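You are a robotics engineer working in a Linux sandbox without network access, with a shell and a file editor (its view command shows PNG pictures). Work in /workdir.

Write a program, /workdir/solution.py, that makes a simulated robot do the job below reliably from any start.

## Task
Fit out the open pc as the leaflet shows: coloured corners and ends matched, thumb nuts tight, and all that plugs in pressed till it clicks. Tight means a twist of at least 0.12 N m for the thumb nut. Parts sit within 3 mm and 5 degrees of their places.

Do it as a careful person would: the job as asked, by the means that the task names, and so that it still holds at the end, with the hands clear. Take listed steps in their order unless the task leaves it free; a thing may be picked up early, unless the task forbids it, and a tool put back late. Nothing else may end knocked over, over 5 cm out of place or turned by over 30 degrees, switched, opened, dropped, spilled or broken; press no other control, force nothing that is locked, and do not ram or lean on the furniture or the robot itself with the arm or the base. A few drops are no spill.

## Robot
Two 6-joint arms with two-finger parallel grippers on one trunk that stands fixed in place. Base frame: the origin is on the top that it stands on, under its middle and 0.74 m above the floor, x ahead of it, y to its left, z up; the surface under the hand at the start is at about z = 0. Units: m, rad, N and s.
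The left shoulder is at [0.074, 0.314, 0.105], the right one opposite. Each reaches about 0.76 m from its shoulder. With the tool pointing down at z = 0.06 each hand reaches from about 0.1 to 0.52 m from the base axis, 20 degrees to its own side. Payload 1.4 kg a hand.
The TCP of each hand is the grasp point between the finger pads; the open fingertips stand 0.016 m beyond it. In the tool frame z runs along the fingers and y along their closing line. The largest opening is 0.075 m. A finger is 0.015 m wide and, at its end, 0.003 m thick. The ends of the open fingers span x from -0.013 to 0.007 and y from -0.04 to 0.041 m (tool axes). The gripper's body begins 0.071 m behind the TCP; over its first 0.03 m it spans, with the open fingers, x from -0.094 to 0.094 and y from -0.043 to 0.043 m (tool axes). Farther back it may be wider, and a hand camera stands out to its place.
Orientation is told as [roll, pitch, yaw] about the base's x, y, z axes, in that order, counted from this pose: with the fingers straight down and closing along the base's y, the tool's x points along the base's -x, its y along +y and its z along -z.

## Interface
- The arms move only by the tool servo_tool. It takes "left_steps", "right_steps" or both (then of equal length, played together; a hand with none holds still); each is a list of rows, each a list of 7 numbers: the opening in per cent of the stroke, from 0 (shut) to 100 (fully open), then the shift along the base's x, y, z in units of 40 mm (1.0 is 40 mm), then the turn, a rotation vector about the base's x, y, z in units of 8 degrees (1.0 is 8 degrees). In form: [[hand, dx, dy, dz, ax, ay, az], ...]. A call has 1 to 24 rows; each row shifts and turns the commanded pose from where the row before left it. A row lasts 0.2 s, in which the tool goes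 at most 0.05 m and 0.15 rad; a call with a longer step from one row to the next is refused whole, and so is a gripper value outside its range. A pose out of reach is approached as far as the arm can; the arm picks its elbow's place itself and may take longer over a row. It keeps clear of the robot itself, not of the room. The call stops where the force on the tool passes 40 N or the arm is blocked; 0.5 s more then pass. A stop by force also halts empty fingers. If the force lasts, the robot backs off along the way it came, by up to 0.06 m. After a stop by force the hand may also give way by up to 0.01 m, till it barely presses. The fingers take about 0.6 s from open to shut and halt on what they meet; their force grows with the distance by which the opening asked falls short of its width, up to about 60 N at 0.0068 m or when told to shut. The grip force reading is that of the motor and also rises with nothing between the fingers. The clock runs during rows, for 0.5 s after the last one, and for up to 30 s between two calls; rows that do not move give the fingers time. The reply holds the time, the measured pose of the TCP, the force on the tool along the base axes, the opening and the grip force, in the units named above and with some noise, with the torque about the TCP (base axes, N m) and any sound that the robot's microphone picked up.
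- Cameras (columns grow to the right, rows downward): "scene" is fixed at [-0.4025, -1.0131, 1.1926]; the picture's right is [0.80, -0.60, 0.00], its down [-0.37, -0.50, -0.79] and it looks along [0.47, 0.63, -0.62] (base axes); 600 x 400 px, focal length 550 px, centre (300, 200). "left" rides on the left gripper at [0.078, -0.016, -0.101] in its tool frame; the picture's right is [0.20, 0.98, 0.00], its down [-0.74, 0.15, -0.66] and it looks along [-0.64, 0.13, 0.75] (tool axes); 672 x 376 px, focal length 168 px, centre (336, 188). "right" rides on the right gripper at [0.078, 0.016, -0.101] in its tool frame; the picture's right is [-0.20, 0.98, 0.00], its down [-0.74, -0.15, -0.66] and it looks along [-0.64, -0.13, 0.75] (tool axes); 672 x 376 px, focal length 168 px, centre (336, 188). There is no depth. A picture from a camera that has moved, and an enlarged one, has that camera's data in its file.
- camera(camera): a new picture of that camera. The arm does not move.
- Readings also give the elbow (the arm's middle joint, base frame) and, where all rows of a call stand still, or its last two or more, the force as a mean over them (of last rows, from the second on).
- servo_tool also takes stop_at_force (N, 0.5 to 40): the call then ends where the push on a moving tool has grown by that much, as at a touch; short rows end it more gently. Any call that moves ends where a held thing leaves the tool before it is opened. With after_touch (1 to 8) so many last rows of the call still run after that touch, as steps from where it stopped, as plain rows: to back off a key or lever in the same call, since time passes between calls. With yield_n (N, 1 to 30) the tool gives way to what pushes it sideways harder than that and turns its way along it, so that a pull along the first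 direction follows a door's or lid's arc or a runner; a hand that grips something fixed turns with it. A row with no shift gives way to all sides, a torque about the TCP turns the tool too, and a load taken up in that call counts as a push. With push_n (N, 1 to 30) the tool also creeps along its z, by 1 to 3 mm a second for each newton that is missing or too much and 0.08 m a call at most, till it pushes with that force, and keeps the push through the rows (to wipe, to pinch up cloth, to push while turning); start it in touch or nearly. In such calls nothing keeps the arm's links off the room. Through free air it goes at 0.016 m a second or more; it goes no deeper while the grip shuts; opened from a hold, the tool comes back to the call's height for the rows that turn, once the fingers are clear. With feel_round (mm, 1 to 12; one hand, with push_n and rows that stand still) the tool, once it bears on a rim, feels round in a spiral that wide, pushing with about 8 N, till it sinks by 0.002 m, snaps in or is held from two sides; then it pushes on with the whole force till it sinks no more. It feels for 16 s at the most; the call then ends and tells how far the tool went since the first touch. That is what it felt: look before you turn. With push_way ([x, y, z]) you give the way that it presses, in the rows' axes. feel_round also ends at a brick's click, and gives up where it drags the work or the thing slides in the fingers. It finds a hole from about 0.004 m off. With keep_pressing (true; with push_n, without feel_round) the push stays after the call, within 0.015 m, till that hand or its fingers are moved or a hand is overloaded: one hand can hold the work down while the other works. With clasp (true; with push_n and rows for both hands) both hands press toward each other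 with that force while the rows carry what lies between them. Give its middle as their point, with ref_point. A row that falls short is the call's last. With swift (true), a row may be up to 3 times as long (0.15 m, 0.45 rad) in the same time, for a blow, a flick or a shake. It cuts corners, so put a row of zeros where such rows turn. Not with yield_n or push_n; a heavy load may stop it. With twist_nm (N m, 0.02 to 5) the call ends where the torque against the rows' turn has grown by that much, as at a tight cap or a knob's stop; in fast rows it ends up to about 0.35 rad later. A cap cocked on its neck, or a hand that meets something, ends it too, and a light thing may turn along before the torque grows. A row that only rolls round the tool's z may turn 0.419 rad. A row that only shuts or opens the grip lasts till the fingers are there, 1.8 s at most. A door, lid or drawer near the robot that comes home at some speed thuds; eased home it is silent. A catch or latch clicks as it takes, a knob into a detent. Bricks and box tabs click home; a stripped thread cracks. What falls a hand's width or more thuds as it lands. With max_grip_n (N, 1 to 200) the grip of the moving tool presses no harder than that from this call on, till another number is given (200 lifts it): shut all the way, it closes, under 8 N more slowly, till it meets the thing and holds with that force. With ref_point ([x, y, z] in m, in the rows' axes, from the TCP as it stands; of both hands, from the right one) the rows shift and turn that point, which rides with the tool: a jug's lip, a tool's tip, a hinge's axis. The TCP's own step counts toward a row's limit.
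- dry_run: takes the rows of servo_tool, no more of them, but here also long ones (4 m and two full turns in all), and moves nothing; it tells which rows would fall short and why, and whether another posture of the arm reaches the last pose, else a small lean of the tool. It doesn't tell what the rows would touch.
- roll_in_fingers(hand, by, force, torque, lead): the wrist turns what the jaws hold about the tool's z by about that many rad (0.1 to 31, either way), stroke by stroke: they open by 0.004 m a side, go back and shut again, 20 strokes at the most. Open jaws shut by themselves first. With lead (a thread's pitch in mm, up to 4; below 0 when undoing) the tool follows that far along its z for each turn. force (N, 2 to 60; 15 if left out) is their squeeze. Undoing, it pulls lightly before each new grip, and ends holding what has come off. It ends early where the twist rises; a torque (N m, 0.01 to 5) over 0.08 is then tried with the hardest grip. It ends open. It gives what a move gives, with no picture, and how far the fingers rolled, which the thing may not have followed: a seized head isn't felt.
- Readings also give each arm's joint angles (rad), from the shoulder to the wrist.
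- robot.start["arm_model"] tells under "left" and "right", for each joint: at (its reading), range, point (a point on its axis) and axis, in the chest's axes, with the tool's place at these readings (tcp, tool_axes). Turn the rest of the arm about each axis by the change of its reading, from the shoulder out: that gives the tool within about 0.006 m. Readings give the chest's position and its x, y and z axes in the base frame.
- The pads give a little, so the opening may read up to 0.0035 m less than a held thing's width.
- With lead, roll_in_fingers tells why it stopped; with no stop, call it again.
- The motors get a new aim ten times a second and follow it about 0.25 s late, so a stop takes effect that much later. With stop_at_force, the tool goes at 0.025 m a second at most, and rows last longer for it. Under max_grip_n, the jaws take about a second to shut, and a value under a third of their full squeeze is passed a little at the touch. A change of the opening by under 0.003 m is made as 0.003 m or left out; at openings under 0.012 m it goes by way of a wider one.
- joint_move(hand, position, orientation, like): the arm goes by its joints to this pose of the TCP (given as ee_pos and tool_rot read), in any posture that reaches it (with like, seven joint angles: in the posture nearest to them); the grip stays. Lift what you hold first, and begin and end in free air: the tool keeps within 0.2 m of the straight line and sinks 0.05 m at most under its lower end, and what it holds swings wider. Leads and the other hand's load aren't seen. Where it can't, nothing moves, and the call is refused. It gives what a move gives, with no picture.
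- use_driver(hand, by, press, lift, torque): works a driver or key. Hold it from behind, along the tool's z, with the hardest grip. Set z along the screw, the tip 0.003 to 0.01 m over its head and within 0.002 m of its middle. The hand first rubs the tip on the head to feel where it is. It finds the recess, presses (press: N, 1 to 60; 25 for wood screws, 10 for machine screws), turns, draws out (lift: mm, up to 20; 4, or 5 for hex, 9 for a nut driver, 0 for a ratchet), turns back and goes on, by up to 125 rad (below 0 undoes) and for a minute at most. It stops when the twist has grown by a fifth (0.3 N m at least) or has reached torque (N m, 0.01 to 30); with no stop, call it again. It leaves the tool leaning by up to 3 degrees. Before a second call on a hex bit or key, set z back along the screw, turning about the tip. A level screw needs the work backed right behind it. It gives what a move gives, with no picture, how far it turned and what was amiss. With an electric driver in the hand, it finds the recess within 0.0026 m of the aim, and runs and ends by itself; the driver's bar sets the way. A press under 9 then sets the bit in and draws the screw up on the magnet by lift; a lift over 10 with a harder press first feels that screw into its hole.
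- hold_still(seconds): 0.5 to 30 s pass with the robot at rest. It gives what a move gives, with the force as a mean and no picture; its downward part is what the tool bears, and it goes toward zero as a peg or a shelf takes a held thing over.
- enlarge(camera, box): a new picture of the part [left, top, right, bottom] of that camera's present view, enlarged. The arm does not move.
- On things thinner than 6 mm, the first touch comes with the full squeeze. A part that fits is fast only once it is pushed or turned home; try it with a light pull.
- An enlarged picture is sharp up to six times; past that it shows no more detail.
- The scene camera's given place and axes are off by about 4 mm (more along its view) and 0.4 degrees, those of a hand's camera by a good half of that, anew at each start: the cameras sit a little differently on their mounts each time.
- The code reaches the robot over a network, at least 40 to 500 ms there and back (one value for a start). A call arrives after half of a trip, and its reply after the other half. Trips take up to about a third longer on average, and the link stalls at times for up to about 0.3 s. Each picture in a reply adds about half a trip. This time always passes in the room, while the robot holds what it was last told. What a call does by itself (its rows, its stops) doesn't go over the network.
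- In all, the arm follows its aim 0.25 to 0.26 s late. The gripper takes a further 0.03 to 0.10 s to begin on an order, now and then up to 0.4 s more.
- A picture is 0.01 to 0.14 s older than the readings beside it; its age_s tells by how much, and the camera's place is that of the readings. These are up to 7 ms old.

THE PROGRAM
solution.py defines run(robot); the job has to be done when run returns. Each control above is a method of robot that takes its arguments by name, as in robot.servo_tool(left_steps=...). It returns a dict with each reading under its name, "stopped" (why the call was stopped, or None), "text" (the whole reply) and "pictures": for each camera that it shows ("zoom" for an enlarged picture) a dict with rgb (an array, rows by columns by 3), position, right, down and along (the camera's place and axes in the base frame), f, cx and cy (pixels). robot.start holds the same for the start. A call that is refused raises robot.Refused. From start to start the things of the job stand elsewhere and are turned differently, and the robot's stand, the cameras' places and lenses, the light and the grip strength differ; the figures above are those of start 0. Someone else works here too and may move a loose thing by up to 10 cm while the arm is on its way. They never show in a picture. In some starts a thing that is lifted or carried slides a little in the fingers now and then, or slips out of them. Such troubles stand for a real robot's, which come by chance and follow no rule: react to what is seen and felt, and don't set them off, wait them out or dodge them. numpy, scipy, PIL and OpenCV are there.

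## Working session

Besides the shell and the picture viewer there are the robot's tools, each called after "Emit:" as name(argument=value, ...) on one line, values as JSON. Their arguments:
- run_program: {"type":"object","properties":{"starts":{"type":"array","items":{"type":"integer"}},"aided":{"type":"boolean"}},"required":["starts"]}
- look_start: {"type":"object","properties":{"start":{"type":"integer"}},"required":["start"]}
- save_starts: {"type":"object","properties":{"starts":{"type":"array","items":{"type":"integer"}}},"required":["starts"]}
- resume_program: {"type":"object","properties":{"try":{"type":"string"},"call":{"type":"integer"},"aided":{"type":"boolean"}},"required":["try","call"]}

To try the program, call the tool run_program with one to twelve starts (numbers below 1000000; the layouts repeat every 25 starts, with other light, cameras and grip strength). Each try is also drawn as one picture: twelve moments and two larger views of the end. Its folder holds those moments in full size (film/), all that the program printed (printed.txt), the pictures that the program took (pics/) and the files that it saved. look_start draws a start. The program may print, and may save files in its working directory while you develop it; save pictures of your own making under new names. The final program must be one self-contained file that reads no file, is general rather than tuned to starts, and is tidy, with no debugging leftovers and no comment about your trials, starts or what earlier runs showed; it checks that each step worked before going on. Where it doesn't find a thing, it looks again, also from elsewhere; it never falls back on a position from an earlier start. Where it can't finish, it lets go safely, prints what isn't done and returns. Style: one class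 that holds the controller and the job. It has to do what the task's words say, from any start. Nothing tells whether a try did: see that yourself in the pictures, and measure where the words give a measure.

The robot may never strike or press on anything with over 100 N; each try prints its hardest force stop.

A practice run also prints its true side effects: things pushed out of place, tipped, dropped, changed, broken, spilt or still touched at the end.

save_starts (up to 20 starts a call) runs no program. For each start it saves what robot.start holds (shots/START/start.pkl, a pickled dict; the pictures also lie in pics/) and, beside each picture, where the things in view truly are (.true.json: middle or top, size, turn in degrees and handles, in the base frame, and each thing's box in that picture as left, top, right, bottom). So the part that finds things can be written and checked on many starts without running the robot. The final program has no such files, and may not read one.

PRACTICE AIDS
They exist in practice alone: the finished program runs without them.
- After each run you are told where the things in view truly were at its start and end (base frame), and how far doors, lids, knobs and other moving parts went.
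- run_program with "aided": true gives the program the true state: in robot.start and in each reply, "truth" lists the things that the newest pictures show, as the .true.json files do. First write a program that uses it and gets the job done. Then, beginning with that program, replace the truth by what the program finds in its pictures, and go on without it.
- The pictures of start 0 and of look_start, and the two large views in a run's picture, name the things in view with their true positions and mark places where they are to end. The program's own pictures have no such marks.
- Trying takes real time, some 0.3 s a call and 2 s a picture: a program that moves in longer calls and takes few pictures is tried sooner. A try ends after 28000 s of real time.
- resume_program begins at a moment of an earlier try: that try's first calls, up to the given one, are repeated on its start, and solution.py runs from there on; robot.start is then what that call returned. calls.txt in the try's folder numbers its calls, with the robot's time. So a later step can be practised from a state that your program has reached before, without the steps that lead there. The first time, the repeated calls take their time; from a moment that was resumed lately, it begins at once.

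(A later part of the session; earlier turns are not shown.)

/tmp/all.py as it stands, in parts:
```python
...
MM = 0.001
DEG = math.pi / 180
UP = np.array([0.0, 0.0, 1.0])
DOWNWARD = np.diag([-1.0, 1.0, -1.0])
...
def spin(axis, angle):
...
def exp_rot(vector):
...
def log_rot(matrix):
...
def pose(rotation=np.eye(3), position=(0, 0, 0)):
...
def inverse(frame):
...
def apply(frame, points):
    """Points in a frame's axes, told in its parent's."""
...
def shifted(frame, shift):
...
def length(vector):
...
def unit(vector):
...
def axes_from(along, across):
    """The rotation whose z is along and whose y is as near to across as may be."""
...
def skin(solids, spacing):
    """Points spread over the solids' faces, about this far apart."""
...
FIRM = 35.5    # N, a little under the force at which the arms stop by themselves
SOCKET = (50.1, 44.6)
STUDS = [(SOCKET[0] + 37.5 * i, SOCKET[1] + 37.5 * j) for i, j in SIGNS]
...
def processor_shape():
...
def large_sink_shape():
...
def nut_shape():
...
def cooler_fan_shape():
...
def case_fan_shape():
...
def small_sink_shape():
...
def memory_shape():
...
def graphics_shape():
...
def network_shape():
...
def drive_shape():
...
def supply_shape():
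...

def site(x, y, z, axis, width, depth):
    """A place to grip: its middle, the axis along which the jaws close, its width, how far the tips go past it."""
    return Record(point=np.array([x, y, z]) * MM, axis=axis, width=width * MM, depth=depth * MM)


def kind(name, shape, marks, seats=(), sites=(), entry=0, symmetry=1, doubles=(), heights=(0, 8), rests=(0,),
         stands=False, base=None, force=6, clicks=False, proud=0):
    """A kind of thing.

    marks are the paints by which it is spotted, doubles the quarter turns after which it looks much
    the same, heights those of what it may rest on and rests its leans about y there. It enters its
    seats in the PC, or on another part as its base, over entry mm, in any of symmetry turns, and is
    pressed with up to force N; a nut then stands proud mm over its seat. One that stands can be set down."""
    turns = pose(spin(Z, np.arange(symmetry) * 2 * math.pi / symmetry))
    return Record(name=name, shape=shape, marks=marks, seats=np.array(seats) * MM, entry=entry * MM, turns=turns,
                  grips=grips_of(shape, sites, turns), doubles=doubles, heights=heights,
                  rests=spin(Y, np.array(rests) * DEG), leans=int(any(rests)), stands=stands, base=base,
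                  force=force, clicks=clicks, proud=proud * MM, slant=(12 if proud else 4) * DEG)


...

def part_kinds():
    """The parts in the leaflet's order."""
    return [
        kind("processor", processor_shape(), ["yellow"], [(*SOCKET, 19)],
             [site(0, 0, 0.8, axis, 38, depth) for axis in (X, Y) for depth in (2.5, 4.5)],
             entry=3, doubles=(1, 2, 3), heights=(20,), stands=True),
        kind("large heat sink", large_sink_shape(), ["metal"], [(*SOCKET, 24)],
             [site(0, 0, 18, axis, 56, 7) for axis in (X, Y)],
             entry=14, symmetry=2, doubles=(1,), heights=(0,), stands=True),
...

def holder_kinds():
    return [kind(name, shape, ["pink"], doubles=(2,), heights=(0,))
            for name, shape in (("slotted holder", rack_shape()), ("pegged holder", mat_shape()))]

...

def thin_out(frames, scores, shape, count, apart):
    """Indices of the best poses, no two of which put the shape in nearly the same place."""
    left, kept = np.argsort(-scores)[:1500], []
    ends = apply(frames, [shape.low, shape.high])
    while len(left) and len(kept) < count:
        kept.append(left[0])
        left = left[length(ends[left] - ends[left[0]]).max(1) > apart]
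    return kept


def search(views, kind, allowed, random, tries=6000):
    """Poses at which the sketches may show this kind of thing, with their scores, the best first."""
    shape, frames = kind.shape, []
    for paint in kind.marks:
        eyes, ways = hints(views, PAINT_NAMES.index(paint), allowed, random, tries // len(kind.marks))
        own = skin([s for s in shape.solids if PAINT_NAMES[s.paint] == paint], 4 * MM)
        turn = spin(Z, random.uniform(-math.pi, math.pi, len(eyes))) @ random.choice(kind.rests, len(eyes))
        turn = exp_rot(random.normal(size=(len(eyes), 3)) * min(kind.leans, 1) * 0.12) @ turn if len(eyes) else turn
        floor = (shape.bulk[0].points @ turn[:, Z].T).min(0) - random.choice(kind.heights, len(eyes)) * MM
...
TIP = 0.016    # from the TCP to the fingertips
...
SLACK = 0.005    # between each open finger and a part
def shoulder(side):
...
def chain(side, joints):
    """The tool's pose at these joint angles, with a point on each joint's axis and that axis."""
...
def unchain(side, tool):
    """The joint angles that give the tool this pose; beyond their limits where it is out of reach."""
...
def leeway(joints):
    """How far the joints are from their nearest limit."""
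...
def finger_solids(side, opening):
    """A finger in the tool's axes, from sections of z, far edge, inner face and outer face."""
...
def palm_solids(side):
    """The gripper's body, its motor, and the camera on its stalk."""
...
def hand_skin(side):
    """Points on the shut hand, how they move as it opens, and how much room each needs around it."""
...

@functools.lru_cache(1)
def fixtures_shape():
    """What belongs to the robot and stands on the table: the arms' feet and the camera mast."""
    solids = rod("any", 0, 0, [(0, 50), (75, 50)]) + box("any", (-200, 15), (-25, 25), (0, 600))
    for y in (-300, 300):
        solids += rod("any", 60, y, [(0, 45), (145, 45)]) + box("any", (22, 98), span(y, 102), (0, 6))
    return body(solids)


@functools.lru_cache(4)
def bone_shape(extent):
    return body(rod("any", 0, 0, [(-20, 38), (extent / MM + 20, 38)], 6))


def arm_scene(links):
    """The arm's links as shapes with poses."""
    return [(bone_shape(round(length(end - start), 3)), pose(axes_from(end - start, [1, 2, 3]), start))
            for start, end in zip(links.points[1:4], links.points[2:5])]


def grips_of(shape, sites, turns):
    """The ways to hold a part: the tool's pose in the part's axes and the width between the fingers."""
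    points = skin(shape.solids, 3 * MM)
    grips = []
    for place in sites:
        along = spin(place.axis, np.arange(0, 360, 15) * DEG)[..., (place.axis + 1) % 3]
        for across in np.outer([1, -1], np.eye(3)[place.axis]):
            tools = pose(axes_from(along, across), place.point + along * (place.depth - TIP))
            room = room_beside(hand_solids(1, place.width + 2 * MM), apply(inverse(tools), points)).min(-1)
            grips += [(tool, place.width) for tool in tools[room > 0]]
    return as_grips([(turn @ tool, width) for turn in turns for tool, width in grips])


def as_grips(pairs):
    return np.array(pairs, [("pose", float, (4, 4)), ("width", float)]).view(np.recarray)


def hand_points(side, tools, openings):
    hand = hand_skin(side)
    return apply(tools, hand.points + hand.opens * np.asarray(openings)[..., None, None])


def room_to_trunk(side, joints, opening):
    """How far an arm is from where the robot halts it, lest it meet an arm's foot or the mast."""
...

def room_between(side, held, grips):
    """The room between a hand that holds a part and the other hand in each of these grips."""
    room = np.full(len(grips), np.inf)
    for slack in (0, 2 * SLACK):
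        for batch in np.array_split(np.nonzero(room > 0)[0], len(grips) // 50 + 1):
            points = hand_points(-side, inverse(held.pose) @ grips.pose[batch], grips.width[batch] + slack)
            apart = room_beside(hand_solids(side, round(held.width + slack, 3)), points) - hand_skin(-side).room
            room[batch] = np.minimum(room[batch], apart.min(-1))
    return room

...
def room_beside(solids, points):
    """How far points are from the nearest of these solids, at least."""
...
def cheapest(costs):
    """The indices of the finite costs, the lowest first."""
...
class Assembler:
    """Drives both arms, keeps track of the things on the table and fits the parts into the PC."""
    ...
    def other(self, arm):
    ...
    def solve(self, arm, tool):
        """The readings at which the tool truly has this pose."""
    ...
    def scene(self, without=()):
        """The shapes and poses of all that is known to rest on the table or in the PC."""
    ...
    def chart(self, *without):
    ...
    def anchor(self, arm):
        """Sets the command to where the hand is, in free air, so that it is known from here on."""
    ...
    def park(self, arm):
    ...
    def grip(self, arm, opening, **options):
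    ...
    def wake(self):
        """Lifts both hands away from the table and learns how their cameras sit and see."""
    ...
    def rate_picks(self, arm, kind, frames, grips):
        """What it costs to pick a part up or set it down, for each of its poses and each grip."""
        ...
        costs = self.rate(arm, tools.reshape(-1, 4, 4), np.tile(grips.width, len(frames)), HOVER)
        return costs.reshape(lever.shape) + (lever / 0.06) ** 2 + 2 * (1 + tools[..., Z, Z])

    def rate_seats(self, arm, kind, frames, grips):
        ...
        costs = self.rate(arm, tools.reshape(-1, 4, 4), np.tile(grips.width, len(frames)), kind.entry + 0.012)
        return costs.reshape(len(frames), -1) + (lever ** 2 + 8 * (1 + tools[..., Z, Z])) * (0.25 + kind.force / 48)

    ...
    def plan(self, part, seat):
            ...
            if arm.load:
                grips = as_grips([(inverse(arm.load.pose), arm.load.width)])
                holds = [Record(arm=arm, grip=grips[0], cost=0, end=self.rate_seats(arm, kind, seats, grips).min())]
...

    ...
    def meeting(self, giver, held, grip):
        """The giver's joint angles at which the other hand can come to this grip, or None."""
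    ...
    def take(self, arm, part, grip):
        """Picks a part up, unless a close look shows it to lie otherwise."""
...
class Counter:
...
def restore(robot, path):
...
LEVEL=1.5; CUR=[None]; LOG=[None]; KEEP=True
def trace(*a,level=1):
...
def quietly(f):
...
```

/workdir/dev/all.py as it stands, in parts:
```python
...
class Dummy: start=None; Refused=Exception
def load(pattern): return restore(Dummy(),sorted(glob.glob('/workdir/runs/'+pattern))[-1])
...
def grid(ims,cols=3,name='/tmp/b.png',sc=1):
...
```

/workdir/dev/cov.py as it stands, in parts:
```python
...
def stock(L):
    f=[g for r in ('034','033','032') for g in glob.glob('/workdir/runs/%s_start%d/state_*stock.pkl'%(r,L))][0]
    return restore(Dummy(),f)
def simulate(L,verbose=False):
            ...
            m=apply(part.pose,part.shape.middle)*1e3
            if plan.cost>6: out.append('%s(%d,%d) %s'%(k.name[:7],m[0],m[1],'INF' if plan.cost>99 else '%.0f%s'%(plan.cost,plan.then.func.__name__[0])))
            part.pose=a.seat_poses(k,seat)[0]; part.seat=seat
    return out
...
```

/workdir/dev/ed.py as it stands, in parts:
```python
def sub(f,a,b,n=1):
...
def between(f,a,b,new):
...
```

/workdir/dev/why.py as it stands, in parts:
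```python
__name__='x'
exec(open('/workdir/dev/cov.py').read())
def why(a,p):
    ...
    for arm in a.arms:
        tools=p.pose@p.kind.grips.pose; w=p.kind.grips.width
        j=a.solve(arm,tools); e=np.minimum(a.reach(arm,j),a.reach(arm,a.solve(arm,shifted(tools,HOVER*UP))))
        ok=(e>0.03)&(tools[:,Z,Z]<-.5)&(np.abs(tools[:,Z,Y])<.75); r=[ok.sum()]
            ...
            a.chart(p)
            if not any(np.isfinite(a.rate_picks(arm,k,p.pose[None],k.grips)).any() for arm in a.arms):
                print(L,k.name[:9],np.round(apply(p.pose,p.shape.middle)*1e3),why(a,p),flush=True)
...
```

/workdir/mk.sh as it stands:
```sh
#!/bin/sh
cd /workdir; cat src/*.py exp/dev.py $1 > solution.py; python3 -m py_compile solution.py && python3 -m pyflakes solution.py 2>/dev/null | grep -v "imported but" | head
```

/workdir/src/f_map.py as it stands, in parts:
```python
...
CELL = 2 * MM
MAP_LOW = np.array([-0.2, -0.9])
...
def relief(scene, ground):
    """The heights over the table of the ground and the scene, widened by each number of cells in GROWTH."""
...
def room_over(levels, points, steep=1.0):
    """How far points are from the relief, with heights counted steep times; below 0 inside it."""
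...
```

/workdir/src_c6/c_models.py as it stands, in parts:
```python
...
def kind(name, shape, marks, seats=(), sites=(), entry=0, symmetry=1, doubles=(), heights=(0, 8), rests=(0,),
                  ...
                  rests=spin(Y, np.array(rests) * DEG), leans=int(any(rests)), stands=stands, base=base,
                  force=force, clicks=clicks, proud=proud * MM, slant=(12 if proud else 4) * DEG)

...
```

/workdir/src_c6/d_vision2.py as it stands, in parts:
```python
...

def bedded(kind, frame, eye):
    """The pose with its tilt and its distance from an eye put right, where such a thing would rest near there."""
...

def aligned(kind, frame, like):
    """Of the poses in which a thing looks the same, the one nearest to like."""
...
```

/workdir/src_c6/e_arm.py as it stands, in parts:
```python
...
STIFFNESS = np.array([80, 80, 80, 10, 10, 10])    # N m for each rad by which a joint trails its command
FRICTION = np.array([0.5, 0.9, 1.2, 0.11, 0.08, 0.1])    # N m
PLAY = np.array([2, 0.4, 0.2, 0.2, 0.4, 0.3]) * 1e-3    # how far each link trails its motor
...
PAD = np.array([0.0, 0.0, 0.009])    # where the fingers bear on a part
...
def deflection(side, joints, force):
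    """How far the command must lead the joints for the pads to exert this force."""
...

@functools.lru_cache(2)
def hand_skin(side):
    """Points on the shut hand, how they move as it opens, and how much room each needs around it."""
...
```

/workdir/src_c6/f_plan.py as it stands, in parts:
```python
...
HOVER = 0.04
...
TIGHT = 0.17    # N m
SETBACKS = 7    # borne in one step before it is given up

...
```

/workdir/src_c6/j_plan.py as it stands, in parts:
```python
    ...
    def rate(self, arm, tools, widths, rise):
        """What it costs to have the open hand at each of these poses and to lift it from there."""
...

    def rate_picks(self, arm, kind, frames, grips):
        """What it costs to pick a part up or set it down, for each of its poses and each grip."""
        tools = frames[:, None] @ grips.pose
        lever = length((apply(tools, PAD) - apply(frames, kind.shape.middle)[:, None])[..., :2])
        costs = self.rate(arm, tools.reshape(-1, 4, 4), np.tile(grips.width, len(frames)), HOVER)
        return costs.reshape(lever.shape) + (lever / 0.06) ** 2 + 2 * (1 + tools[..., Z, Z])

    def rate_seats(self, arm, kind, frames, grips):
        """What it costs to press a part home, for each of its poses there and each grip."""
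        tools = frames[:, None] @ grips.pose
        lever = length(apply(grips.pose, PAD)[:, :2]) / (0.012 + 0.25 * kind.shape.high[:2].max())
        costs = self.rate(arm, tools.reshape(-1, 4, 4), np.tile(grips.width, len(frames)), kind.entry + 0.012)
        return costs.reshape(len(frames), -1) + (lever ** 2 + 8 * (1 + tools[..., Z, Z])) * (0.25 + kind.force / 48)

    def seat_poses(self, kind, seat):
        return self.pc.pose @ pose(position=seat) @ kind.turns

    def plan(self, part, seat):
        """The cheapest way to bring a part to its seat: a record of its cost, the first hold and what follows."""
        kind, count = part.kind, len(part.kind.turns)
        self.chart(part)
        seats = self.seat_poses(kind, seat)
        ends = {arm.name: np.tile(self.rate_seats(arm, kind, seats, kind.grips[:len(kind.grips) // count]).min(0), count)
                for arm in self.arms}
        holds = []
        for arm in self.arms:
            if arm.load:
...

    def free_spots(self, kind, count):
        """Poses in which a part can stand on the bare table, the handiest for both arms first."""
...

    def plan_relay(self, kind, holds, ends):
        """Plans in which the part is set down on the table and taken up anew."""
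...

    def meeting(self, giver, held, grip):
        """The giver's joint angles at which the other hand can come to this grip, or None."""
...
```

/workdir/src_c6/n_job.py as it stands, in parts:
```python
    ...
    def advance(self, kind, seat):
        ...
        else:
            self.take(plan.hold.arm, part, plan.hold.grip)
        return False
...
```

```bash
cd /workdir && python3 - <<'EOF'
exec(open('/workdir/dev/ed.py').read())
# distance grids of the hand
between('e_arm.py','def grips_of(','def as_grips(','''@functools.lru_cache(1)
def hand_grids():
    """Tables of the distance from a finger and from the palm: their first points, their steps and their values."""
    grids = []
    for solids, low, high, step in ((finger_solids(1, 0), (-110, -15, -86), (22, 42, 31), (1, 0.5, 1)),
                                    (palm_solids(1) + palm_solids(-1), (-120, 0, -225), (136, 70, -45), (2, 2, 2))):
        points = np.stack(np.meshgrid(*map(np.arange, low, high, step), indexing="ij"), -1) * MM
        grids.append((np.float32(low) * MM, np.float32(step) * MM, np.array([room_beside(solids, row) for row in points])))
    return grids


def room_to_hand(points, opening):
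    """How far points in the tool's axes are from a hand with this opening; true up to 15 mm."""
    x, y, z = np.moveaxis(points, -1, 0)
    rooms = []
    for (low, step, values), across in zip(hand_grids(), (np.abs(y) - opening / 2, np.abs(y))):
        i, j, k = (np.clip((own - low[n]) / step[n] + 0.5, 0, values.shape[n] - 1).astype(np.int32)
                   for n, own in enumerate((x, across, z)))
        rooms.append(values[i, j, k])
    return np.minimum(*rooms)


def grips_of(shape, sites, turns):
    """The ways to hold a part: the tool's pose in the part's axes and the width between the fingers."""
    points = skin(shape.solids, 3 * MM)
    grips = []
    for place in sites:
        along = spin(place.axis, np.arange(0, 360, 7.5) * DEG)[..., (place.axis + 1) % 3]
        for across in np.outer([1, -1], np.eye(3)[place.axis]):
            tools = pose(axes_from(along, across), place.point + along * (place.depth - TIP))
            room = np.minimum(*[room_to_hand(apply(inverse(tools), points), place.width + spare) for spare in (2 * MM, 2 * SLACK)])
            grips += [(tool, place.width, place.cost) for tool in tools[room.min(-1) > 0]]
    return as_grips([(turn @ tool, *rest) for turn in turns for tool, *rest in grips])


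''')
between('e_arm.py','def as_grips(','def hand_points(','''def as_grips(rows):
    return np.array(rows, [("pose", float, (4, 4)), ("width", float), ("cost", float)]).view(np.recarray)


''')
between('e_arm.py','def room_between(',None,'''def room_between(first, second):
    """The room between two hands on a part, for each of the first grips and each of the second."""
    hand = hand_skin(1)
    room = np.full((len(first), len(second)), np.inf)
    for stride, slack in ((9, 0), (1, 0), (1, 2 * SLACK)):
        pairs = np.argwhere(room > 0)
        for i, j in (batch.T for batch in np.array_split(pairs, len(pairs) // (100 * stride) + 1)):
            points = hand.points[::stride] + hand.opens[::stride] * (second.width[j, None, None] + slack)
            apart = room_to_hand(apply(inverse(first.pose[i]) @ second.pose[j], points), first.width[i, None] + slack)
            room[i, j] = np.minimum(room[i, j], (apart - hand.room[::stride]).min(-1))
    return room
''')
between('c_models.py','def site(','def kind(','''def site(x, y, z, axis, width, depth, cost=0):
    """A place to grip: its middle, the axis along which the jaws close, its width, and how far the tips go past it.

    A cost marks one that is only for want of a better."""
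    return Record(point=np.array([x, y, z]) * MM, axis=axis, width=width * MM, depth=depth * MM, cost=cost)


''')
between('c_models.py','def part_kinds(','def holder_kinds(','''@functools.lru_cache(1)
def part_kinds():
    """The parts in the leaflet's order."""
    return [
        kind("processor", processor_shape(), ["yellow"], [(*SOCKET, 19)],
             [site(0, 0, 0.8, axis, 37.6, depth) for axis in (X, Y) for depth in (2.5, 4.5)]
             + [site(x, y, 2.4, Z, 4.7, 4, 2) for x, y in ((11, 0), (-11, 0), (0, 11), (0, -11))],
             entry=3, doubles=(1, 2, 3), heights=(20,), stands=True),
        kind("large heat sink", large_sink_shape(), ["metal"], [(*SOCKET, 24)],
             [site(0, 0, 18, axis, 56, 7) for axis in (X, Y)] + [site(0, 0, 1.3, axis, 34, 0.5, 6) for axis in (X, Y)]
             + [site(x, y, 4.2, Z, 3, 5, 4) for x, y in ((38, 0), (0, 38))]
             + [site(0, 16, 20, X, 56, 7, 1), site(16, 0, 20, Y, 56, 7, 1)],
             entry=14, symmetry=2, doubles=(1,), heights=(0,), stands=True),
        kind("thumb nut", nut_shape(), ["yellow"], [(*stud, 29.8) for stud in STUDS],
             [site(0, 0, 32, Y, 16.6, 4.5), site(0, 0, 8, Y, 10.8, 3.5), site(0, 0, 14, Y, 10.8, 3.5)],
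             entry=10.5, symmetry=8, doubles=(2,), heights=(0, 0, 8), rests=(83.6,), force=2, proud=4.2),
        kind("red cooler fan", cooler_fan_shape(), ["red"], [(*SOCKET, 51.6)],
             [site(0, 0, 8, Y, 56, 4), site(-19, 0, 8, Y, 56, 4, 1), site(19, 0, 8, Y, 56, 4, 1), site(21, 21, 7.5, Z, 15, 6, 2)],
             entry=7, symmetry=4, stands=True, base="large heat sink", force=FIRM, clicks=True),
        kind("small heat sink", small_sink_shape(), ["blue"], [(-78.2, -33.9, 13)],
             [site(0, 0, 13, axis, 30, 5) for axis in (X, Y)] + [site(x, 0, 15, Y, 30, 4, 1) for x in (-9, 9)]
             + [site(0, y, 15, X, 30, 4, 1) for y in (-9, 9)] + [site(0, 0, 10, Z, 20, 4, 2)],
             entry=5.2, symmetry=2, doubles=(1,), stands=True, force=FIRM, clicks=True),
        kind("case fan", case_fan_shape(), ["black"], [(50.1, 122.8, 12)],
             [site(0, 0, 44, X, 56, 8)] + [site(x, 0, 47, Y, 15, 9) for x in (0, 20)] + [site(20, 0, 14, Y, 15, 6)]
             + [site(0, 0, z, X, 56, 4, 0.5) for z in (10, 28, 46)] + [site(x, 0, 28, Z, 56, 4, 0.5) for x in (0, 18)],
             entry=16, symmetry=2, heights=(8,), force=FIRM),
        kind("memory module", memory_shape(), ["red"], [(22.05, y, 13.5) for y in (-20.8, -46.7)],
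             [site(x, 0, 26, Y, 6.6, 8) for x in (0, -20, 20, -48, 48)]
             + [site(x, 0, 17.75, Z, 35.5, 3, 1) for x in (0, -30, 30, -55, 55)],
             entry=6.5, doubles=(2,), heights=(11,), force=FIRM, clicks=True),
        kind("network card", network_shape(), ["green"], [(-75.35, 94.8, 13.5)],
             [site(-4.15, y, 39, X, 9.9, 8) for y in (0, -16)] + [site(-4.15, -12, 20, X, 9.9, 6, 1)]
             + [site(-2, 0, 26.25, Z, 52.5, 5), site(-2, 26, 29.55, Z, 45.9, 5), site(-2, -23, 29.55, Z, 45.9, 5)]
             + [site(-9, 40.9, 42, Y, 1.2, 4, 6)],
             entry=6.5, doubles=(1, 2, 3), heights=(0, 10), rests=(0, -90, -90), force=FIRM, clicks=True),
        kind("graphics card", graphics_shape(), ["black", "purple", "yellow"], [(-23.2, 68.7, 13.5)],
             [site(-6.25, y, 46, X, 14.1, 9) for y in (0, -22, 22, -48)] + [site(-6.25, y, 20, X, 14.1, 7, 1) for y in (-40, 30)]
             + [site(-3, y, 30.25, Z, 60.5, 6) for y in (0, -32, 32)]
             + [site(-3, y, 33.55, Z, 53.9, 5) for y in (-54, 54)] + [site(-8, 67.1, z, Y, 1.2, 4, 6) for z in (20, 36, 52)],
             entry=6.5, doubles=(2,), heights=(0, 10), rests=(0, -90, -90), force=FIRM, clicks=True),
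        kind("disk drive", drive_shape(), ["yellow"], [(-51.35, y, 6.2) for y in (-82.7, -118.7)],
             [site(x, 0, 58, Y, 9.4, 10) for x in (0, -16, 16, -32, 32)] + [site(x, 0, 24, Y, 9.4, 10) for x in (-30, 0, 30)]
             + [site(x, 0, 66, Y, 9.4, 6, 1) for x in (-42, 42)] + [site(x, 0, 39.45, Z, 69.3, 3.5, 3) for x in (-12, -36)],
             entry=22, doubles=(2,), heights=(8,), force=FIRM, clicks=True),
        kind("power supply", supply_shape(), ["slate", "black"], [(57.3, -100.65, 6)],
             [site(x, 0, 42, Y, 50, 9) for x in (0, -16, 16)] + [site(x, 0, 46, Y, 50, 8, 1) for x in (-32, 32)]
             + [site(x, 0, 12, Y, 50, 8, 1) for x in (0, -25, 25)] + [site(x, 12, 27.5, Z, 55, 8, 1) for x in (0, -25, 25)],
             entry=14, symmetry=2, heights=(0,), stands=True, force=FIRM),
    ]


''')
between('d_vision2.py','def thin_out(','def search(','''def thin_out(frames, costs, points, count, apart):
    """Indices of the cheapest poses, no two of which put these points in nearly the same places."""
    left, kept = cheapest(costs)[:1500], []
    ends = apply(frames, points)
    while len(left) and len(kept) < count:
        kept.append(left[0])
        left = left[length(ends[left] - ends[left[0]]).max(1) > apart]
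    return np.array(kept, int)


''')
sub('d_vision2.py','thin_out(frames, scores, shape,','thin_out(frames, -scores, [shape.low, shape.high],',0)
sub('j_plan.py','return costs.reshape(lever.shape) + (lever','return costs.reshape(lever.shape) + grips.cost + (lever')
sub('j_plan.py','return costs.reshape(len(frames), -1) + (lever','return costs.reshape(len(frames), -1) + grips.cost + (lever')
for f in ('j_plan.py','m_hand.py','n_job.py'): sub(f,'load.width)])','load.width, 0)])',0)
EOF
cat > /tmp/t.py <<'EOF'
exec(open('/workdir/dev/all.py').read())
t=time.time(); hand_grids(); print(time.time()-t); K=part_kinds(); print(time.time()-t,[(k.name[:5],len(k.grips)) for k in K], len(hand_skin(1).points))
a=load('033_start2/state_*stock.pkl'); LEVEL=0
rnd=np.random.default_rng(0)
for k in (K[2],K[9]):
    g=k.grips[rnd.permutation(len(k.grips))[:400]]; t=time.time(); R=room_between(g[:24],g); print(k.name,time.time()-t,(R>.002).mean())
    P=np.argwhere(R>.002); P=P[rnd.permutation(len(P))[:120]]; t=time.time()
    res=[(math.acos(g.pose[i][:3,2]@g.pose[j][:3,2])/DEG,a.meeting(a.arms[0],g[i],g[j]) is not None) for i,j in P]; res=np.array(res); print('meeting',(time.time()-t)/120)
    for lo in range(0,180,20): m=(res[:,0]>lo)&(res[:,0]<=lo+20); print(lo,m.sum(),res[m,1].sum(),end=' | ')
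EOF
python3 /tmp/t.py
```

```text
0.3908066749572754
2.076998472213745 [('proce', 768), ('large', 504), ('thumb', 1840), ('red c', 1536), ('small', 1344), ('case ', 1728), ('memor', 840), ('netwo', 376), ('graph', 854), ('disk ', 940), ('power', 2044)] 798
thumb nut 0.22776222229003906 0.178125
meeting 0.034448013703028364
0 0 0.0 | 20 0 0.0 | 40 1 0.0 | 60 10 10.0 | 80 25 25.0 | 100 25 23.0 | 120 26 25.0 | 140 27 26.0 | 160 6 6.0 | disk drive 0.31847286224365234 0.30927083333333333
meeting 0.032044430573781334
0 0 0.0 | 20 0 0.0 | 40 0 0.0 | 60 4 4.0 | 80 25 23.0 | 100 21 17.0 | 120 19 19.0 | 140 26 26.0 | 160 25 25.0 | 
```

```bash
cd /workdir && python3 - <<'EOF'
exec(open('/workdir/dev/ed.py').read())
between('j_plan.py','    def rate_picks(','    def seat_poses(','''    def rate_picks(self, arm, kind, frames, grips):
        """What it costs to pick a part up or set it down, for each of its poses and each grip."""
        tools = frames[:, None] @ grips.pose
        lever = length((apply(tools, PAD) - apply(frames, kind.shape.middle)[:, None])[..., :2])
        costs = self.rate(arm, tools.reshape(-1, 4, 4), np.tile(grips.width, len(frames)), 0.5 * HOVER)
        return costs.reshape(lever.shape) + grips.cost + (lever / 0.06) ** 2 + 2 * (1 + tools[..., Z, Z])

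    def rate_seats(self, arm, kind, frames, grips):
        """What it costs to press a part home, for each of its poses there and each grip."""
        tools = (frames[:, None] @ grips.pose).reshape(-1, 4, 4)
        costs = self.rate(arm, tools, np.tile(grips.width, len(frames)), kind.entry + 0.012)
        lead = deflection(arm.side, self.solve(arm, tools), -kind.force * UP)
        costs += 15 * np.maximum((lead / MOST_LEAD).max(1) - 0.85, 0) + (2 + kind.force / 6) * (1 + tools[:, Z, Z])
        lever = length(apply(grips.pose, PAD)[:, :2]) / (0.012 + 0.25 * kind.shape.high[:2].max())
        return costs.reshape(len(frames), -1) + grips.cost + lever ** 2 * (0.25 + kind.force / 48)

    def raised(self, frame, grips):
        """The grips for a part that lies in this pose, raised where the fingertips would meet what is under it."""
        corners = np.array([(x, y, TIP) for x in (-0.006, 0.006) for y in (-SLACK, SLACK)])
        tips = apply(frame @ grips.pose, corners + np.sign(corners) * [0, 0.5, 0] * grips.width[:, None, None])
        rise = np.clip(1.2 * MM - room_over(self.levels, tips - 0.01 * UP).min(1) - 0.01, 0, 3 * MM)
        grips = grips.copy()
        grips.pose, grips.cost = shifted(grips.pose, rise[:, None] * frame[Z, :3]), grips.cost + rise / (2 * MM)
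        return grips

''')
between('j_plan.py','    def plan(self','    def free_spots(','''    def holds(self, arm, part):
        """Various grips in which an arm can pick a part up, with what that costs; or the grip that it has on it."""
        if arm.load or self.other(arm).load:
            return as_grips([(inverse(arm.load.pose), arm.load.width, 0)] if arm.load else []), None
        grips = self.raised(part.pose, part.kind.grips)
        grips.cost = self.rate_picks(arm, part.kind, part.pose[None], grips)[0]
        return grips[varied(grips, grips.cost, 24)], grips

    def plan(self, part, seat):
        """The cheapest way to bring a part to its seat: its cost, the first arm and grip, and what follows."""
        kind, count = part.kind, len(part.kind.turns)
        self.chart(part)
        seats = self.seat_poses(kind, seat)
        best, holds, ends = Record(cost=np.inf), {}, {}
        for arm in self.arms:
            ends[arm.name] = np.tile(self.rate_seats(arm, kind, seats, kind.grips[:len(kind.grips) // count]).min(0), count)
            if arm.load:
                grips = as_grips([(inverse(arm.load.pose), arm.load.width, 0)])
                costs = self.rate_seats(arm, kind, seats, grips).min(0)
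            elif self.other(arm).load:
                continue
            else:
                grips = self.raised(part.pose, kind.grips)
                grips.cost = self.rate_picks(arm, kind, part.pose[None], grips)[0]
                costs = grips.cost + ends[arm.name]
            if costs.min() < best.cost:
                best = Record(cost=costs.min(), arm=arm, grip=grips[costs.argmin()], then=functools.partial(self.insert, arm, seat))
            holds[arm.name] = grips[varied(grips, grips.cost, 24)]
        for planner in (self.plan_relay, self.plan_handovers):
            best = planner(kind, holds, ends, best)
        trace('plan', kind.name, 'holds', [len(h) for h in holds.values()], 'ends', np.array([e.min() for e in ends.values()]), 'cost %.1f' % best.cost, *([best.arm.name, best.then.func.__name__] if best.cost < 99 else []))  #dbg
        return best

''')
between('j_plan.py','    def holds(self','    def plan(self','')
between('j_plan.py','    def plan_relay(','    def meeting(','''    def plan_relay(self, kind, holds, ends, best):
        """The best plan, or a cheaper one in which the part is set down on the table and taken up anew."""
        spots = self.free_spots(kind, 6) if kind.stands and best.cost > 2 + REGRIP else []
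        onward = np.full(len(spots), np.inf)
        for arm in self.arms if len(spots) else []:
            chosen = varied(kind.grips, ends[arm.name][:len(kind.grips) // len(kind.turns)], 8)
            if len(chosen):
                costs = self.rate_picks(arm, kind, spots, self.raised(spots[0], kind.grips[chosen])) + ends[arm.name][chosen]
                onward = np.minimum(onward, costs.min(1))
        for arm in self.arms if len(spots) else []:
            grips = holds.get(arm.name, [])[:12]
            if len(grips):
                costs = self.rate_picks(arm, kind, spots, grips) + onward[:, None] + REGRIP
                spot, k = np.unravel_index(costs.argmin(), costs.shape)
                if costs.min() < best.cost:
                    best = Record(cost=costs.min(), arm=arm, grip=grips[k], then=functools.partial(self.set_down, arm, spots[spot]))
        return best

    def plan_handovers(self, kind, holds, ends, best):
        """The best plan, or a cheaper one in which the hands pass the part to each other once or more."""
        least = min(grips.cost.min(initial=np.inf) for grips in holds.values())
        awkward = kind.grips.cost + (length(apply(kind.grips.pose, PAD) - kind.shape.middle) / 0.06) ** 2
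        for passes in range(3):
            onward = {}
            for giver in self.arms:
                ahead = ends[self.other(giver).name]
                chosen = varied(kind.grips, np.where(least + REGRIP + ahead < best.cost, ahead, np.inf), 60)
                grips, own = kind.grips[chosen], holds.get(giver.name, kind.grips[:0])
                costs = own.cost[:, None] + passing_costs(own, grips) + ahead[chosen]
                for i, j in zip(*np.unravel_index(cheapest(costs.ravel())[:12], costs.shape)) if costs.size else []:
                    joints = self.meeting(giver, own[i], grips[j]) if costs[i, j] < best.cost else None
                    if joints is not None:
                        best = Record(cost=costs[i, j], arm=giver, grip=own[i],
                                      then=functools.partial(self.hand_over, giver, joints, grips[j]))
                onward[giver.name] = grips, ahead[chosen]
            if passes == 2 or best.cost < least + (passes + 2) * REGRIP + 2:
                break
            between = self.random.permutation(len(kind.grips))[:300]
            ends = {name: np.full(len(kind.grips), np.inf) for name in ends}
            for name, (grips, ahead) in onward.items():
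                costs = passing_costs(kind.grips[between], grips[:24]) + ahead[:24]
                ends[name][between] = awkward[between] + costs.min(1, initial=np.inf)
        return best

''')
sub('f_plan.py','SETBACKS =','REGRIP = 4    # what a change of grip costs a plan\nSETBACKS =')
sub('f_plan.py','@functools.lru_cache(2)\ndef meeting','''def varied(grips, costs, count):
    """The indices of cheap grips of which no two are much alike."""
    return thin_out(grips.pose[:len(costs)], costs, [PAD, [0, 0, -0.06], [-0.05, 0, -0.03]], count, 0.016)


def passing_costs(first, second):
    """What it costs to pass a part from each of the first grips to each of the second."""
    room = room_between(first, second)
    return np.where(room > 2 * MM, REGRIP + 6 * MM / np.maximum(room, MM), np.inf)


@functools.lru_cache(2)
def meeting''')
sub('e_arm.py','FRICTION =','MOST_LEAD = np.array([0.19, 0.19, 0.19, 0.32, 0.4, 0.4])    # beyond which the robot takes an arm to be blocked\nFRICTION =')
sub('n_job.py','self.take(plan.hold.arm, part, plan.hold.grip)','self.take(plan.arm, part, plan.grip)')
between('d_vision2.py','def bedded(','def aligned(','''def bedded(kind, frame, eye=None):
    """The pose with its tilt and its height put right, along the sight from an eye, where such a thing would rest near there."""
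    middle = apply(frame, kind.shape.middle)
    if kind.round:
        frame = frame @ pose(spin(Z, math.atan2(-frame[Z, Y], -frame[Z, X])))
    ups = kind.rests[:, Z]
    up = frame[:3, :3] @ ups[(ups @ frame[Z, :3]).argmax()]
    if not kind.leans or up[Z] > math.cos((12 if kind.round else 2) * DEG):
        turn = exp_rot(np.cross(up, UP)) @ frame[:3, :3]
        frame = pose(turn, middle - turn @ kind.shape.middle)
    lowest = apply(frame, kind.shape.bulk[0].points)[:, Z].min()
    rise = min(np.r_[0, kind.heights] * MM - lowest, key=abs)
    way = UP if eye is None else (eye - middle) / (eye - middle)[Z]
    return shifted(frame, rise * way) if lowest < 0 or abs(rise) < 4 * MM else frame


''')
sub('c_models.py','slant=(12 if proud else 4) * DEG)','slant=(12 if proud else 4) * DEG, round=symmetry > 4)')
sub('/workdir/dev/cov.py','    return restore(Dummy(),f)','''    a=restore(Dummy(),f)
    for t in a.things:
        if t.kind and t.pose is not None: t.pose=bedded(t.kind,t.pose)
    return a''')
sub('/workdir/dev/cov.py','plan.cost>6','plan.cost>9')
sub('/workdir/dev/why.py','tools=p.pose@p.kind.grips.pose;','a.chart(p); tools=p.pose@a.raised(p.pose,p.kind.grips).pose;')
sub('/workdir/dev/why.py','p.pose[None],k.grips)','p.pose[None],a.raised(p.pose,k.grips))')
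sub('/workdir/dev/why.py','HOVER*UP','.5*HOVER*UP')
EOF
export OMP_NUM_THREADS=1 OPENBLAS_NUM_THREADS=1; (python3 dev/cov.py 0 1 2 3 4 5 6 7 8 9 > /tmp/c1.txt 2>&1 &  python3 dev/cov.py 10 11 12 13 14 15 16 17 18 19 > /tmp/c2.txt 2>&1; wait); cat /tmp/c1.txt /tmp/c2.txt
```

```text
0 network(564,391) 11h t8
1 thumb n(168,-269) INF | memory (200,180) 11h | memory (241,167) 10h | disk dr(383,129) 10h | disk dr(429,115) 10h t6
2 network(206,320) 11h | graphic(515,143) INF | power s(647,-216) INF t5
3 process(662,574) INF | network(183,481) 11h | graphic(237,388) 10h | disk dr(544,496) 11h | power s(614,-149) INF t6
4 network(165,382) 11h t5
5 thumb n(192,-246) INF | thumb n(142,-252) INF | network(168,363) 11h | graphic(179,182) 10h t5
6 case fa(199,-321) 11h | network(154,296) 11h | graphic(491,426) 11h t4
7 small h(635,-306) INF | case fa(218,-295) 9i | network(179,366) 11h | graphic(449,266) 12h t5
8 network(167,205) 11h t4
9 network(111,487) 11h | graphic(449,543) 11h t6
10 memory (188,476) 11h | memory (189,474) 11h | network(422,456) INF t9
11 thumb n(663,105) INF | memory (233,622) 10h | memory (277,622) 11h | network(160,484) 10h | graphic(166,623) 11h | disk dr(426,624) 10h | disk dr(474,630) 10h t5
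12 network(215,354) 10h | graphic(390,509) 10h t5
13 process(541,222) 12h | graphic(682,-404) INF t4
14 memory (209,713) 11h | memory (208,712) 11h | network(142,439) 10h | graphic(492,493) INF | disk dr(346,668) 10h | disk dr(390,656) 10h t7
15 thumb n(466,-412) INF | thumb n MISSING | network(535,311) 11h | graphic(198,345) 11h t4
16 thumb n(171,460) 12h | thumb n(21,137) INF | memory (289,652) 11h | memory (289,652) 11h | network(165,673) 11h | graphic(158,519) 10h | disk dr(433,656) 10h | disk dr(482,659) 11h | power s(650,66) INF t8
17 thumb n(173,66) INF | small h(611,-395) INF | memory (252,159) 9i | memory (297,154) 11h | disk dr(487,132) 11i | disk dr(442,137) 12h t5
18 thumb n(132,323) INF | memory (102,521) 11h | memory (146,522) 11h | graphic(57,601) 12h t5
19 thumb n MISSING | case fa(257,-259) 9i t4
```

```bash
cd /workdir && export OMP_NUM_THREADS=1 OPENBLAS_NUM_THREADS=1; (python3 dev/why.py 1 2 3 5 7 11 > /tmp/c1.txt 2>&1 &  python3 dev/why.py 14 15 16 17 18 > /tmp/c2.txt 2>&1; wait); cat /tmp/c1.txt /tmp/c2.txt; cat > /tmp/t.py <<'EOF'
__name__='x'
exec(open('/workdir/dev/cov.py').read())
for L,xy in ((1,(168,-269)),(5,(192,-246)),(17,(173,66)),(18,(132,323))):
    a=stock(L); LEVEL=1
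    for k in a.kinds[:2]:
        p=[t for t in a.things if t.kind and t.kind.name==k.name][0]; p.pose=a.seat_poses(k,k.seats[0])[0]; p.seat=k.seats[0]
    p=min([t for t in a.things if t.kind and t.kind.name=='thumb nut' and t.pose is not None],key=lambda t:length(t.pose[:2,3]*1e3-xy))
    print(L,p.pose[Z,:3]*100,p.pose[:3,3]*1e3)
    for s in p.kind.seats: a.plan(p,s)
EOF
python3 /tmp/t.py
```

```text
1 thumb nut [ 168. -270.    7.] 96 0/-2.6 0/-2.6 0/-3.8 0/-3.8 || 256 8/3.4 8/3.4 0/-2.2 0/-2.2
2 graphics  [516. 143.   9.] 68 56/24.5 56/24.5 0/-3.2 0/-3.2 || 4 0/-17.2 0/-17.2 0/-48.5 0/-48.5
2 power sup [ 648. -217.   28.] 0 || 0
3 processor [663. 575.  28.] 0 || 0
3 power sup [ 614. -149.   28.] 0 || 0
5 thumb nut [ 193. -246.    7.] 78 8/4.6 8/4.6 0/-3.2 0/-3.2 || 242 10/7.6 10/7.6 0/0.1 0/0.1
5 thumb nut [ 142. -252.    7.] 58 0/0.3 0/0.3 0/0.3 0/0.3 || 270 0/-1.7 0/-1.7 0/-7.0 0/-7.0
7 small hea [ 636. -307.   10.] 0 || 56 20/21.0 20/21.0 0/0.0 0/0.0
11 thumb nut [663. 105.   7.] 26 2/3.7 2/3.7 0/-40.3 0/-40.3 || 4 0/-4.3 0/-4.3 0/-34.5 0/-34.5
14 graphics  [492. 493.   9.] 72 60/24.5 60/24.5 0/-0.8 0/-0.8 || 0
15 thumb nut [ 466. -412.    7.] 0 || 122 38/10.8 38/10.8 30/8.9 0/-2.5
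16 power sup [651.  67.  28.] 0 || 2 0/-21.2 0/-21.2 0/-51.1 0/-51.1
17 thumb nut [174.  67.   7.] 236 98/18.3 88/18.3 0/-2.4 0/-2.4 || 114 18/18.3 18/18.3 0/-8.3 0/-8.3
17 small hea [ 611. -396.   10.] 0 || 54 30/21.0 30/21.0 0/-7.4 0/-7.4
18 thumb nut [132. 324.   7.] 248 0/-1.7 0/-1.7 0/-1.7 0/-1.7 || 34 0/-38.8 0/-38.8 0/-56.8 0/-56.8
1 [-99.4  -0.   11.1] [ 185.3 -262.1    5.4]
[116] plan thumb nut holds [0, 0] ends [0.9 0.4] cost inf
[116] plan thumb nut holds [0, 0] ends [0.8 0.4] cost inf
[116] plan thumb nut holds [0, 0] ends [0.4 0.4] cost inf
[116] plan thumb nut holds [0, 0] ends [0.9 0.4] cost inf
5 [-99.4  -0.   11.1] [ 181.6 -261.4    5.4]
[118] plan thumb nut holds [0, 0] ends [0.4 0.9] cost inf
[118] plan thumb nut holds [0, 0] ends [0.4 1. ] cost inf
[118] plan thumb nut holds [0, 0] ends [0.3 1. ] cost inf
[118] plan thumb nut holds [0, 0] ends [0.4 0.5] cost inf
17 [-99.4  -0.   11.2] [159.   55.    5.4]
[117] plan thumb nut holds [0, 0] ends [0.9 0.4] cost inf
[117] plan thumb nut holds [0, 0] ends [0.8 0.4] cost inf
[117] plan thumb nut holds [0, 0] ends [0.5 0.4] cost inf
[117] plan thumb nut holds [0, 0] ends [0.9 0.4] cost inf
18 [-99.4  -0.   11.2] [145.5 310.4   5.4]
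[116] plan thumb nut holds [0, 0] ends [0.4 inf] cost inf
[116] plan thumb nut holds [0, 0] ends [0.4 inf] cost inf
[116] plan thumb nut holds [0, 0] ends [0.3 inf] cost inf
[116] plan thumb nut holds [0, 0] ends [0.3 inf] cost inf
```

```bash
cd /workdir && cat > dev/mp.py <<'EOF'
__name__='x'
exec(open('/workdir/dev/cov.py').read())
def crop(a,xy,half=110,sc=3):
    im=relief(a.scene(),a.ground)[...,0]/1e4; im=cv2.applyColorMap(np.uint8(np.clip(np.sqrt(im/.1),0,1)*255),cv2.COLORMAP_TURBO)[...,::-1]
    c=((np.array(xy)*MM-MAP_LOW)/CELL).astype(int); h=half//2
    im=np.pad(im,((h,h),(h,h),(0,0)))[c[0]:c[0]+2*h,c[1]:c[1]+2*h][::-1,::-1]
    return cv2.resize(im,None,fx=sc,fy=sc,interpolation=0)
ims=[]
for s in sys.argv[1:]:
    L,x,y=map(int,s.split(',')); im=crop(stock(L),(x,y)); cv2.putText(im,s,(4,16),0,.55,(255,255,255),1); ims.append(im)
grid(ims,4)
EOF
python3 dev/mp.py 1,168,-270 5,160,-252 18,132,324 17,174,67 16,21,137 7,636,-307 17,611,-396 11,663,105 2,648,-217 16,651,67 2,516,143 14,492,493
```

```text
(no output)
```

View /tmp/b.png

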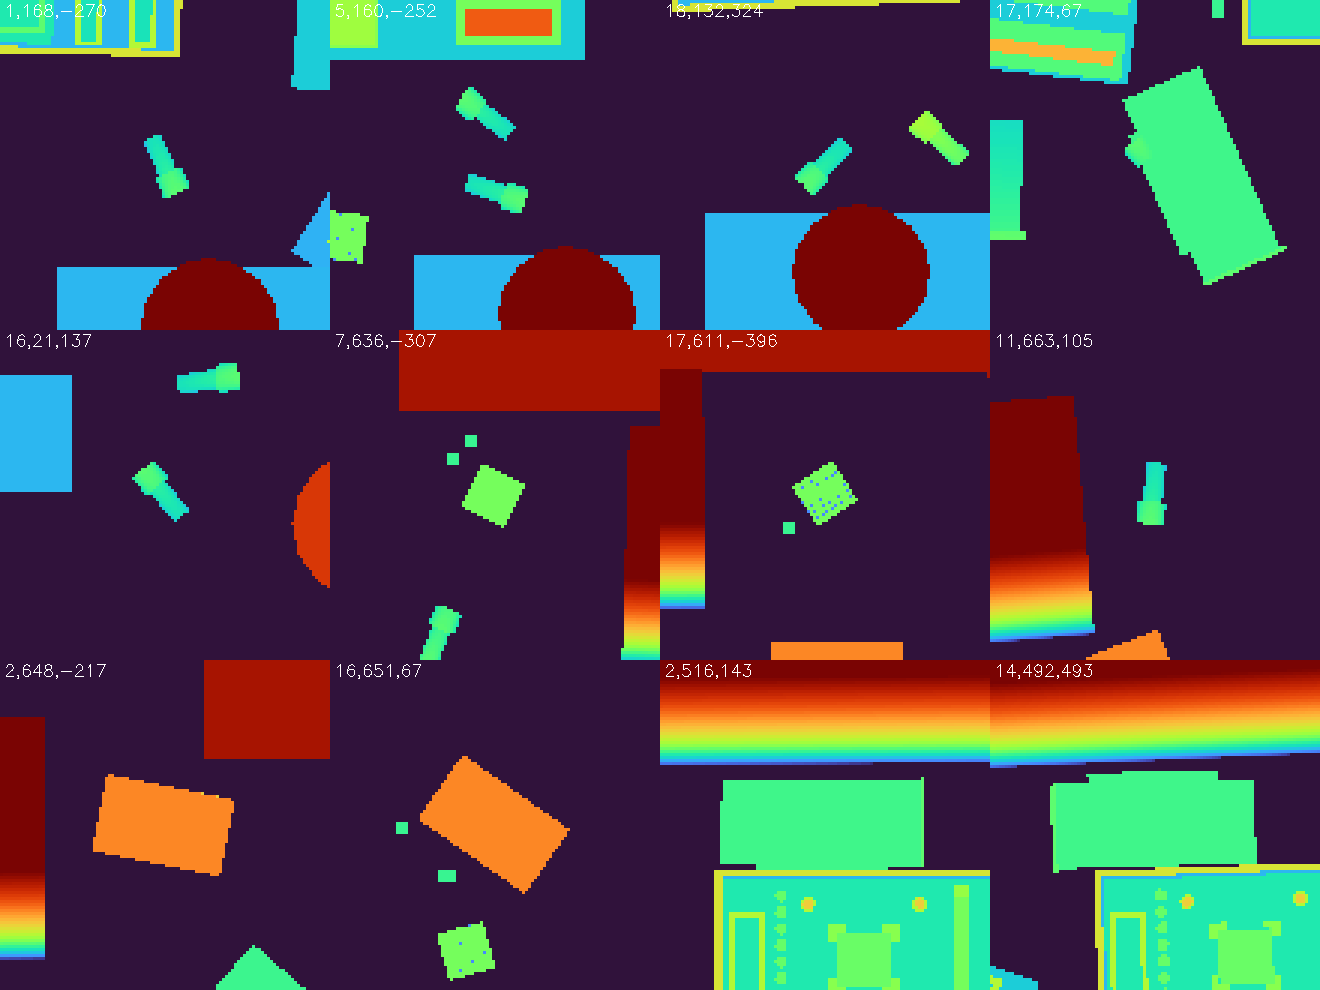

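```bash
cd /workdir && grep -l dry_run exp/*.py; grep -h -i "dry\|fall short\|falls short" runs/0{0,1,2}*/printed.txt | cut -c1-420 | awk '!s[substr($0,1,60)]++' | head -8; cat > exp/p2.py <<'EOF'

def probe(robot):
    a=CUR[0]=Assembler(Counter(robot)); a.wake(); rnd=np.random.default_rng(int(abs(robot.start['pictures']['scene']['position'][0])*1e6)); out=[]
    for arm in a.arms: a.park(arm); a.anchor(arm)
    for n in range(260):
        arm=a.arms[n%2]
        if n%130<2: pass
        for _ in range(9999):
            c=[shoulder(arm.side)*[1,1,0],shoulder(arm.side)*[1,1,0],np.zeros(3),shoulder(-arm.side)*[1,1,0]][n//2%4]
            p=c+spin(Z,rnd.uniform(-1.9,1.9))@[rnd.uniform(.05,.16),0,0]+UP*rnd.uniform(.016,.03)
            tool=pose(spin(Z,rnd.uniform(-3.2,3.2))@spin(Y,rnd.uniform(-.6,.75))@spin(X,rnd.normal()*.15)@DOWNWARD,p)
            high=shifted(tool,.08*UP+.06*unit((p-c)*[1,1,0]))
            j=unchain(arm.side,np.array([high,tool]))
            if leeway(j).min()>.03 and -.04<room_to_trunk(arm.side,j[1],.02)<.012 and room_to_trunk(arm.side,j[0],.02)>.0: break
        else: continue
        path=chain(arm.side,np.r_[np.linspace(unchain(arm.side,arm.aim),j[0],7),np.linspace(j[0],j[1],13)[1:]]).tool
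        rows=np.c_[np.full(len(path)-1,27),np.diff(path[:,:3,3],axis=0)/.04,log_rot(path[1:,:3,:3]@np.swapaxes(path[:-1,:3,:3],1,2))/(8*DEG)]
        try: r=robot.dry_run(**{arm.name+'_steps':rows.tolist()})
        except robot.Refused as e: r={'text':'REFUSED '+str(e)}
        out.append((arm.side,path,r['text']))
    _pk.dump(out,open('dry.pk','wb')); return len(out)
def run(robot):
    quietly(lambda: probe(robot))
EOF
./mk.sh exp/p2.py
```

```text
exp/e1.py
exp/e7.py
exp/r2.py
0.47 0.06 0.18 right hand would fall short: row 18, 19, 20, 21, 22, 23, 24 (row 18: the arm would meet the other arm; short by 0.016 m and 0.035 rad; no clear posture reaches the last pose from here; it does with the tool turned by [0.244, 0.07, 0.0] rad about the base axes)
0.35 0.06 0 right hand would fall short: row 18, 19, 20, 21, 22, 23, 24 (row 18: the arm would meet the robot's body; short by 0.005 m and 0.017 rad; no clear posture reaches the last pose from here)
0.25 0.06 0 right hand would fall short: row 17, 18, 19, 20, 21, 22, 23, 24 (row 17: the arm would meet the robot's body; short by 0.006 m and 0.017 rad; no clear posture reaches the last pose from here)
0.55 0.03 0.6 right hand would fall short: row 15, 16, 17, 18, 19, 20, 21, 22, 23, 24 (row 15: the arm would meet the other arm; short by 0.021 m and 0.035 rad; no clear posture reaches the last pose from here; it does with the tool turned by [0.14, 0.192, 0.105] rad about the base axes)
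0.2 0.03 -0.3 right hand would fall short: row 16, 17, 18, 19, 20, 21, 22, 23, 24 (row 16: the arm would meet the robot's body; short by 0.005 m and 0.017 rad; no clear posture reaches the last pose from here)
near 0 0 17 [-84. -84. -83. -83. -83. -83. -83. -83. -83. -83. -83. -83. -82. -82. -82. -82. -82.] right hand would fall short: row 15, 16, 17, 18, 19, 20, 21, 22, 23, 24 (row 15: the arm would meet the robot's body; short by 0.01 m and 0.0 rad; no clear posture reaches the last pose from here)
near 0 1.5 17 [ -85.  -85.  -85.  -84.  -84.  -84.  -84.  -84.  -84.  -84.  -84.  -84. -101. -136. -136. -136. -135.] right hand would fall short: row 18, 19, 20, 21, 22, 23, 24 (row 18: the arm would meet the robot's body; short by 0.009 m and 0.0 rad; no clear posture reaches the last pose from here)
near -0.3 0 17 [-84. -84. -84. -84. -84. -84. -84. -84. -84. -84. -83. -83. -83. -83. -83. -83. -83.] right hand would fall short: row 18, 19, 20, 21, 22, 23, 24 (row 18: the arm would meet the robot's body; short by 0.007 m and 0.0 rad; no clear posture reaches the last pose from here; it does with the tool turned by [-0.506, 0.0, 0.157] rad about the base axes)
```

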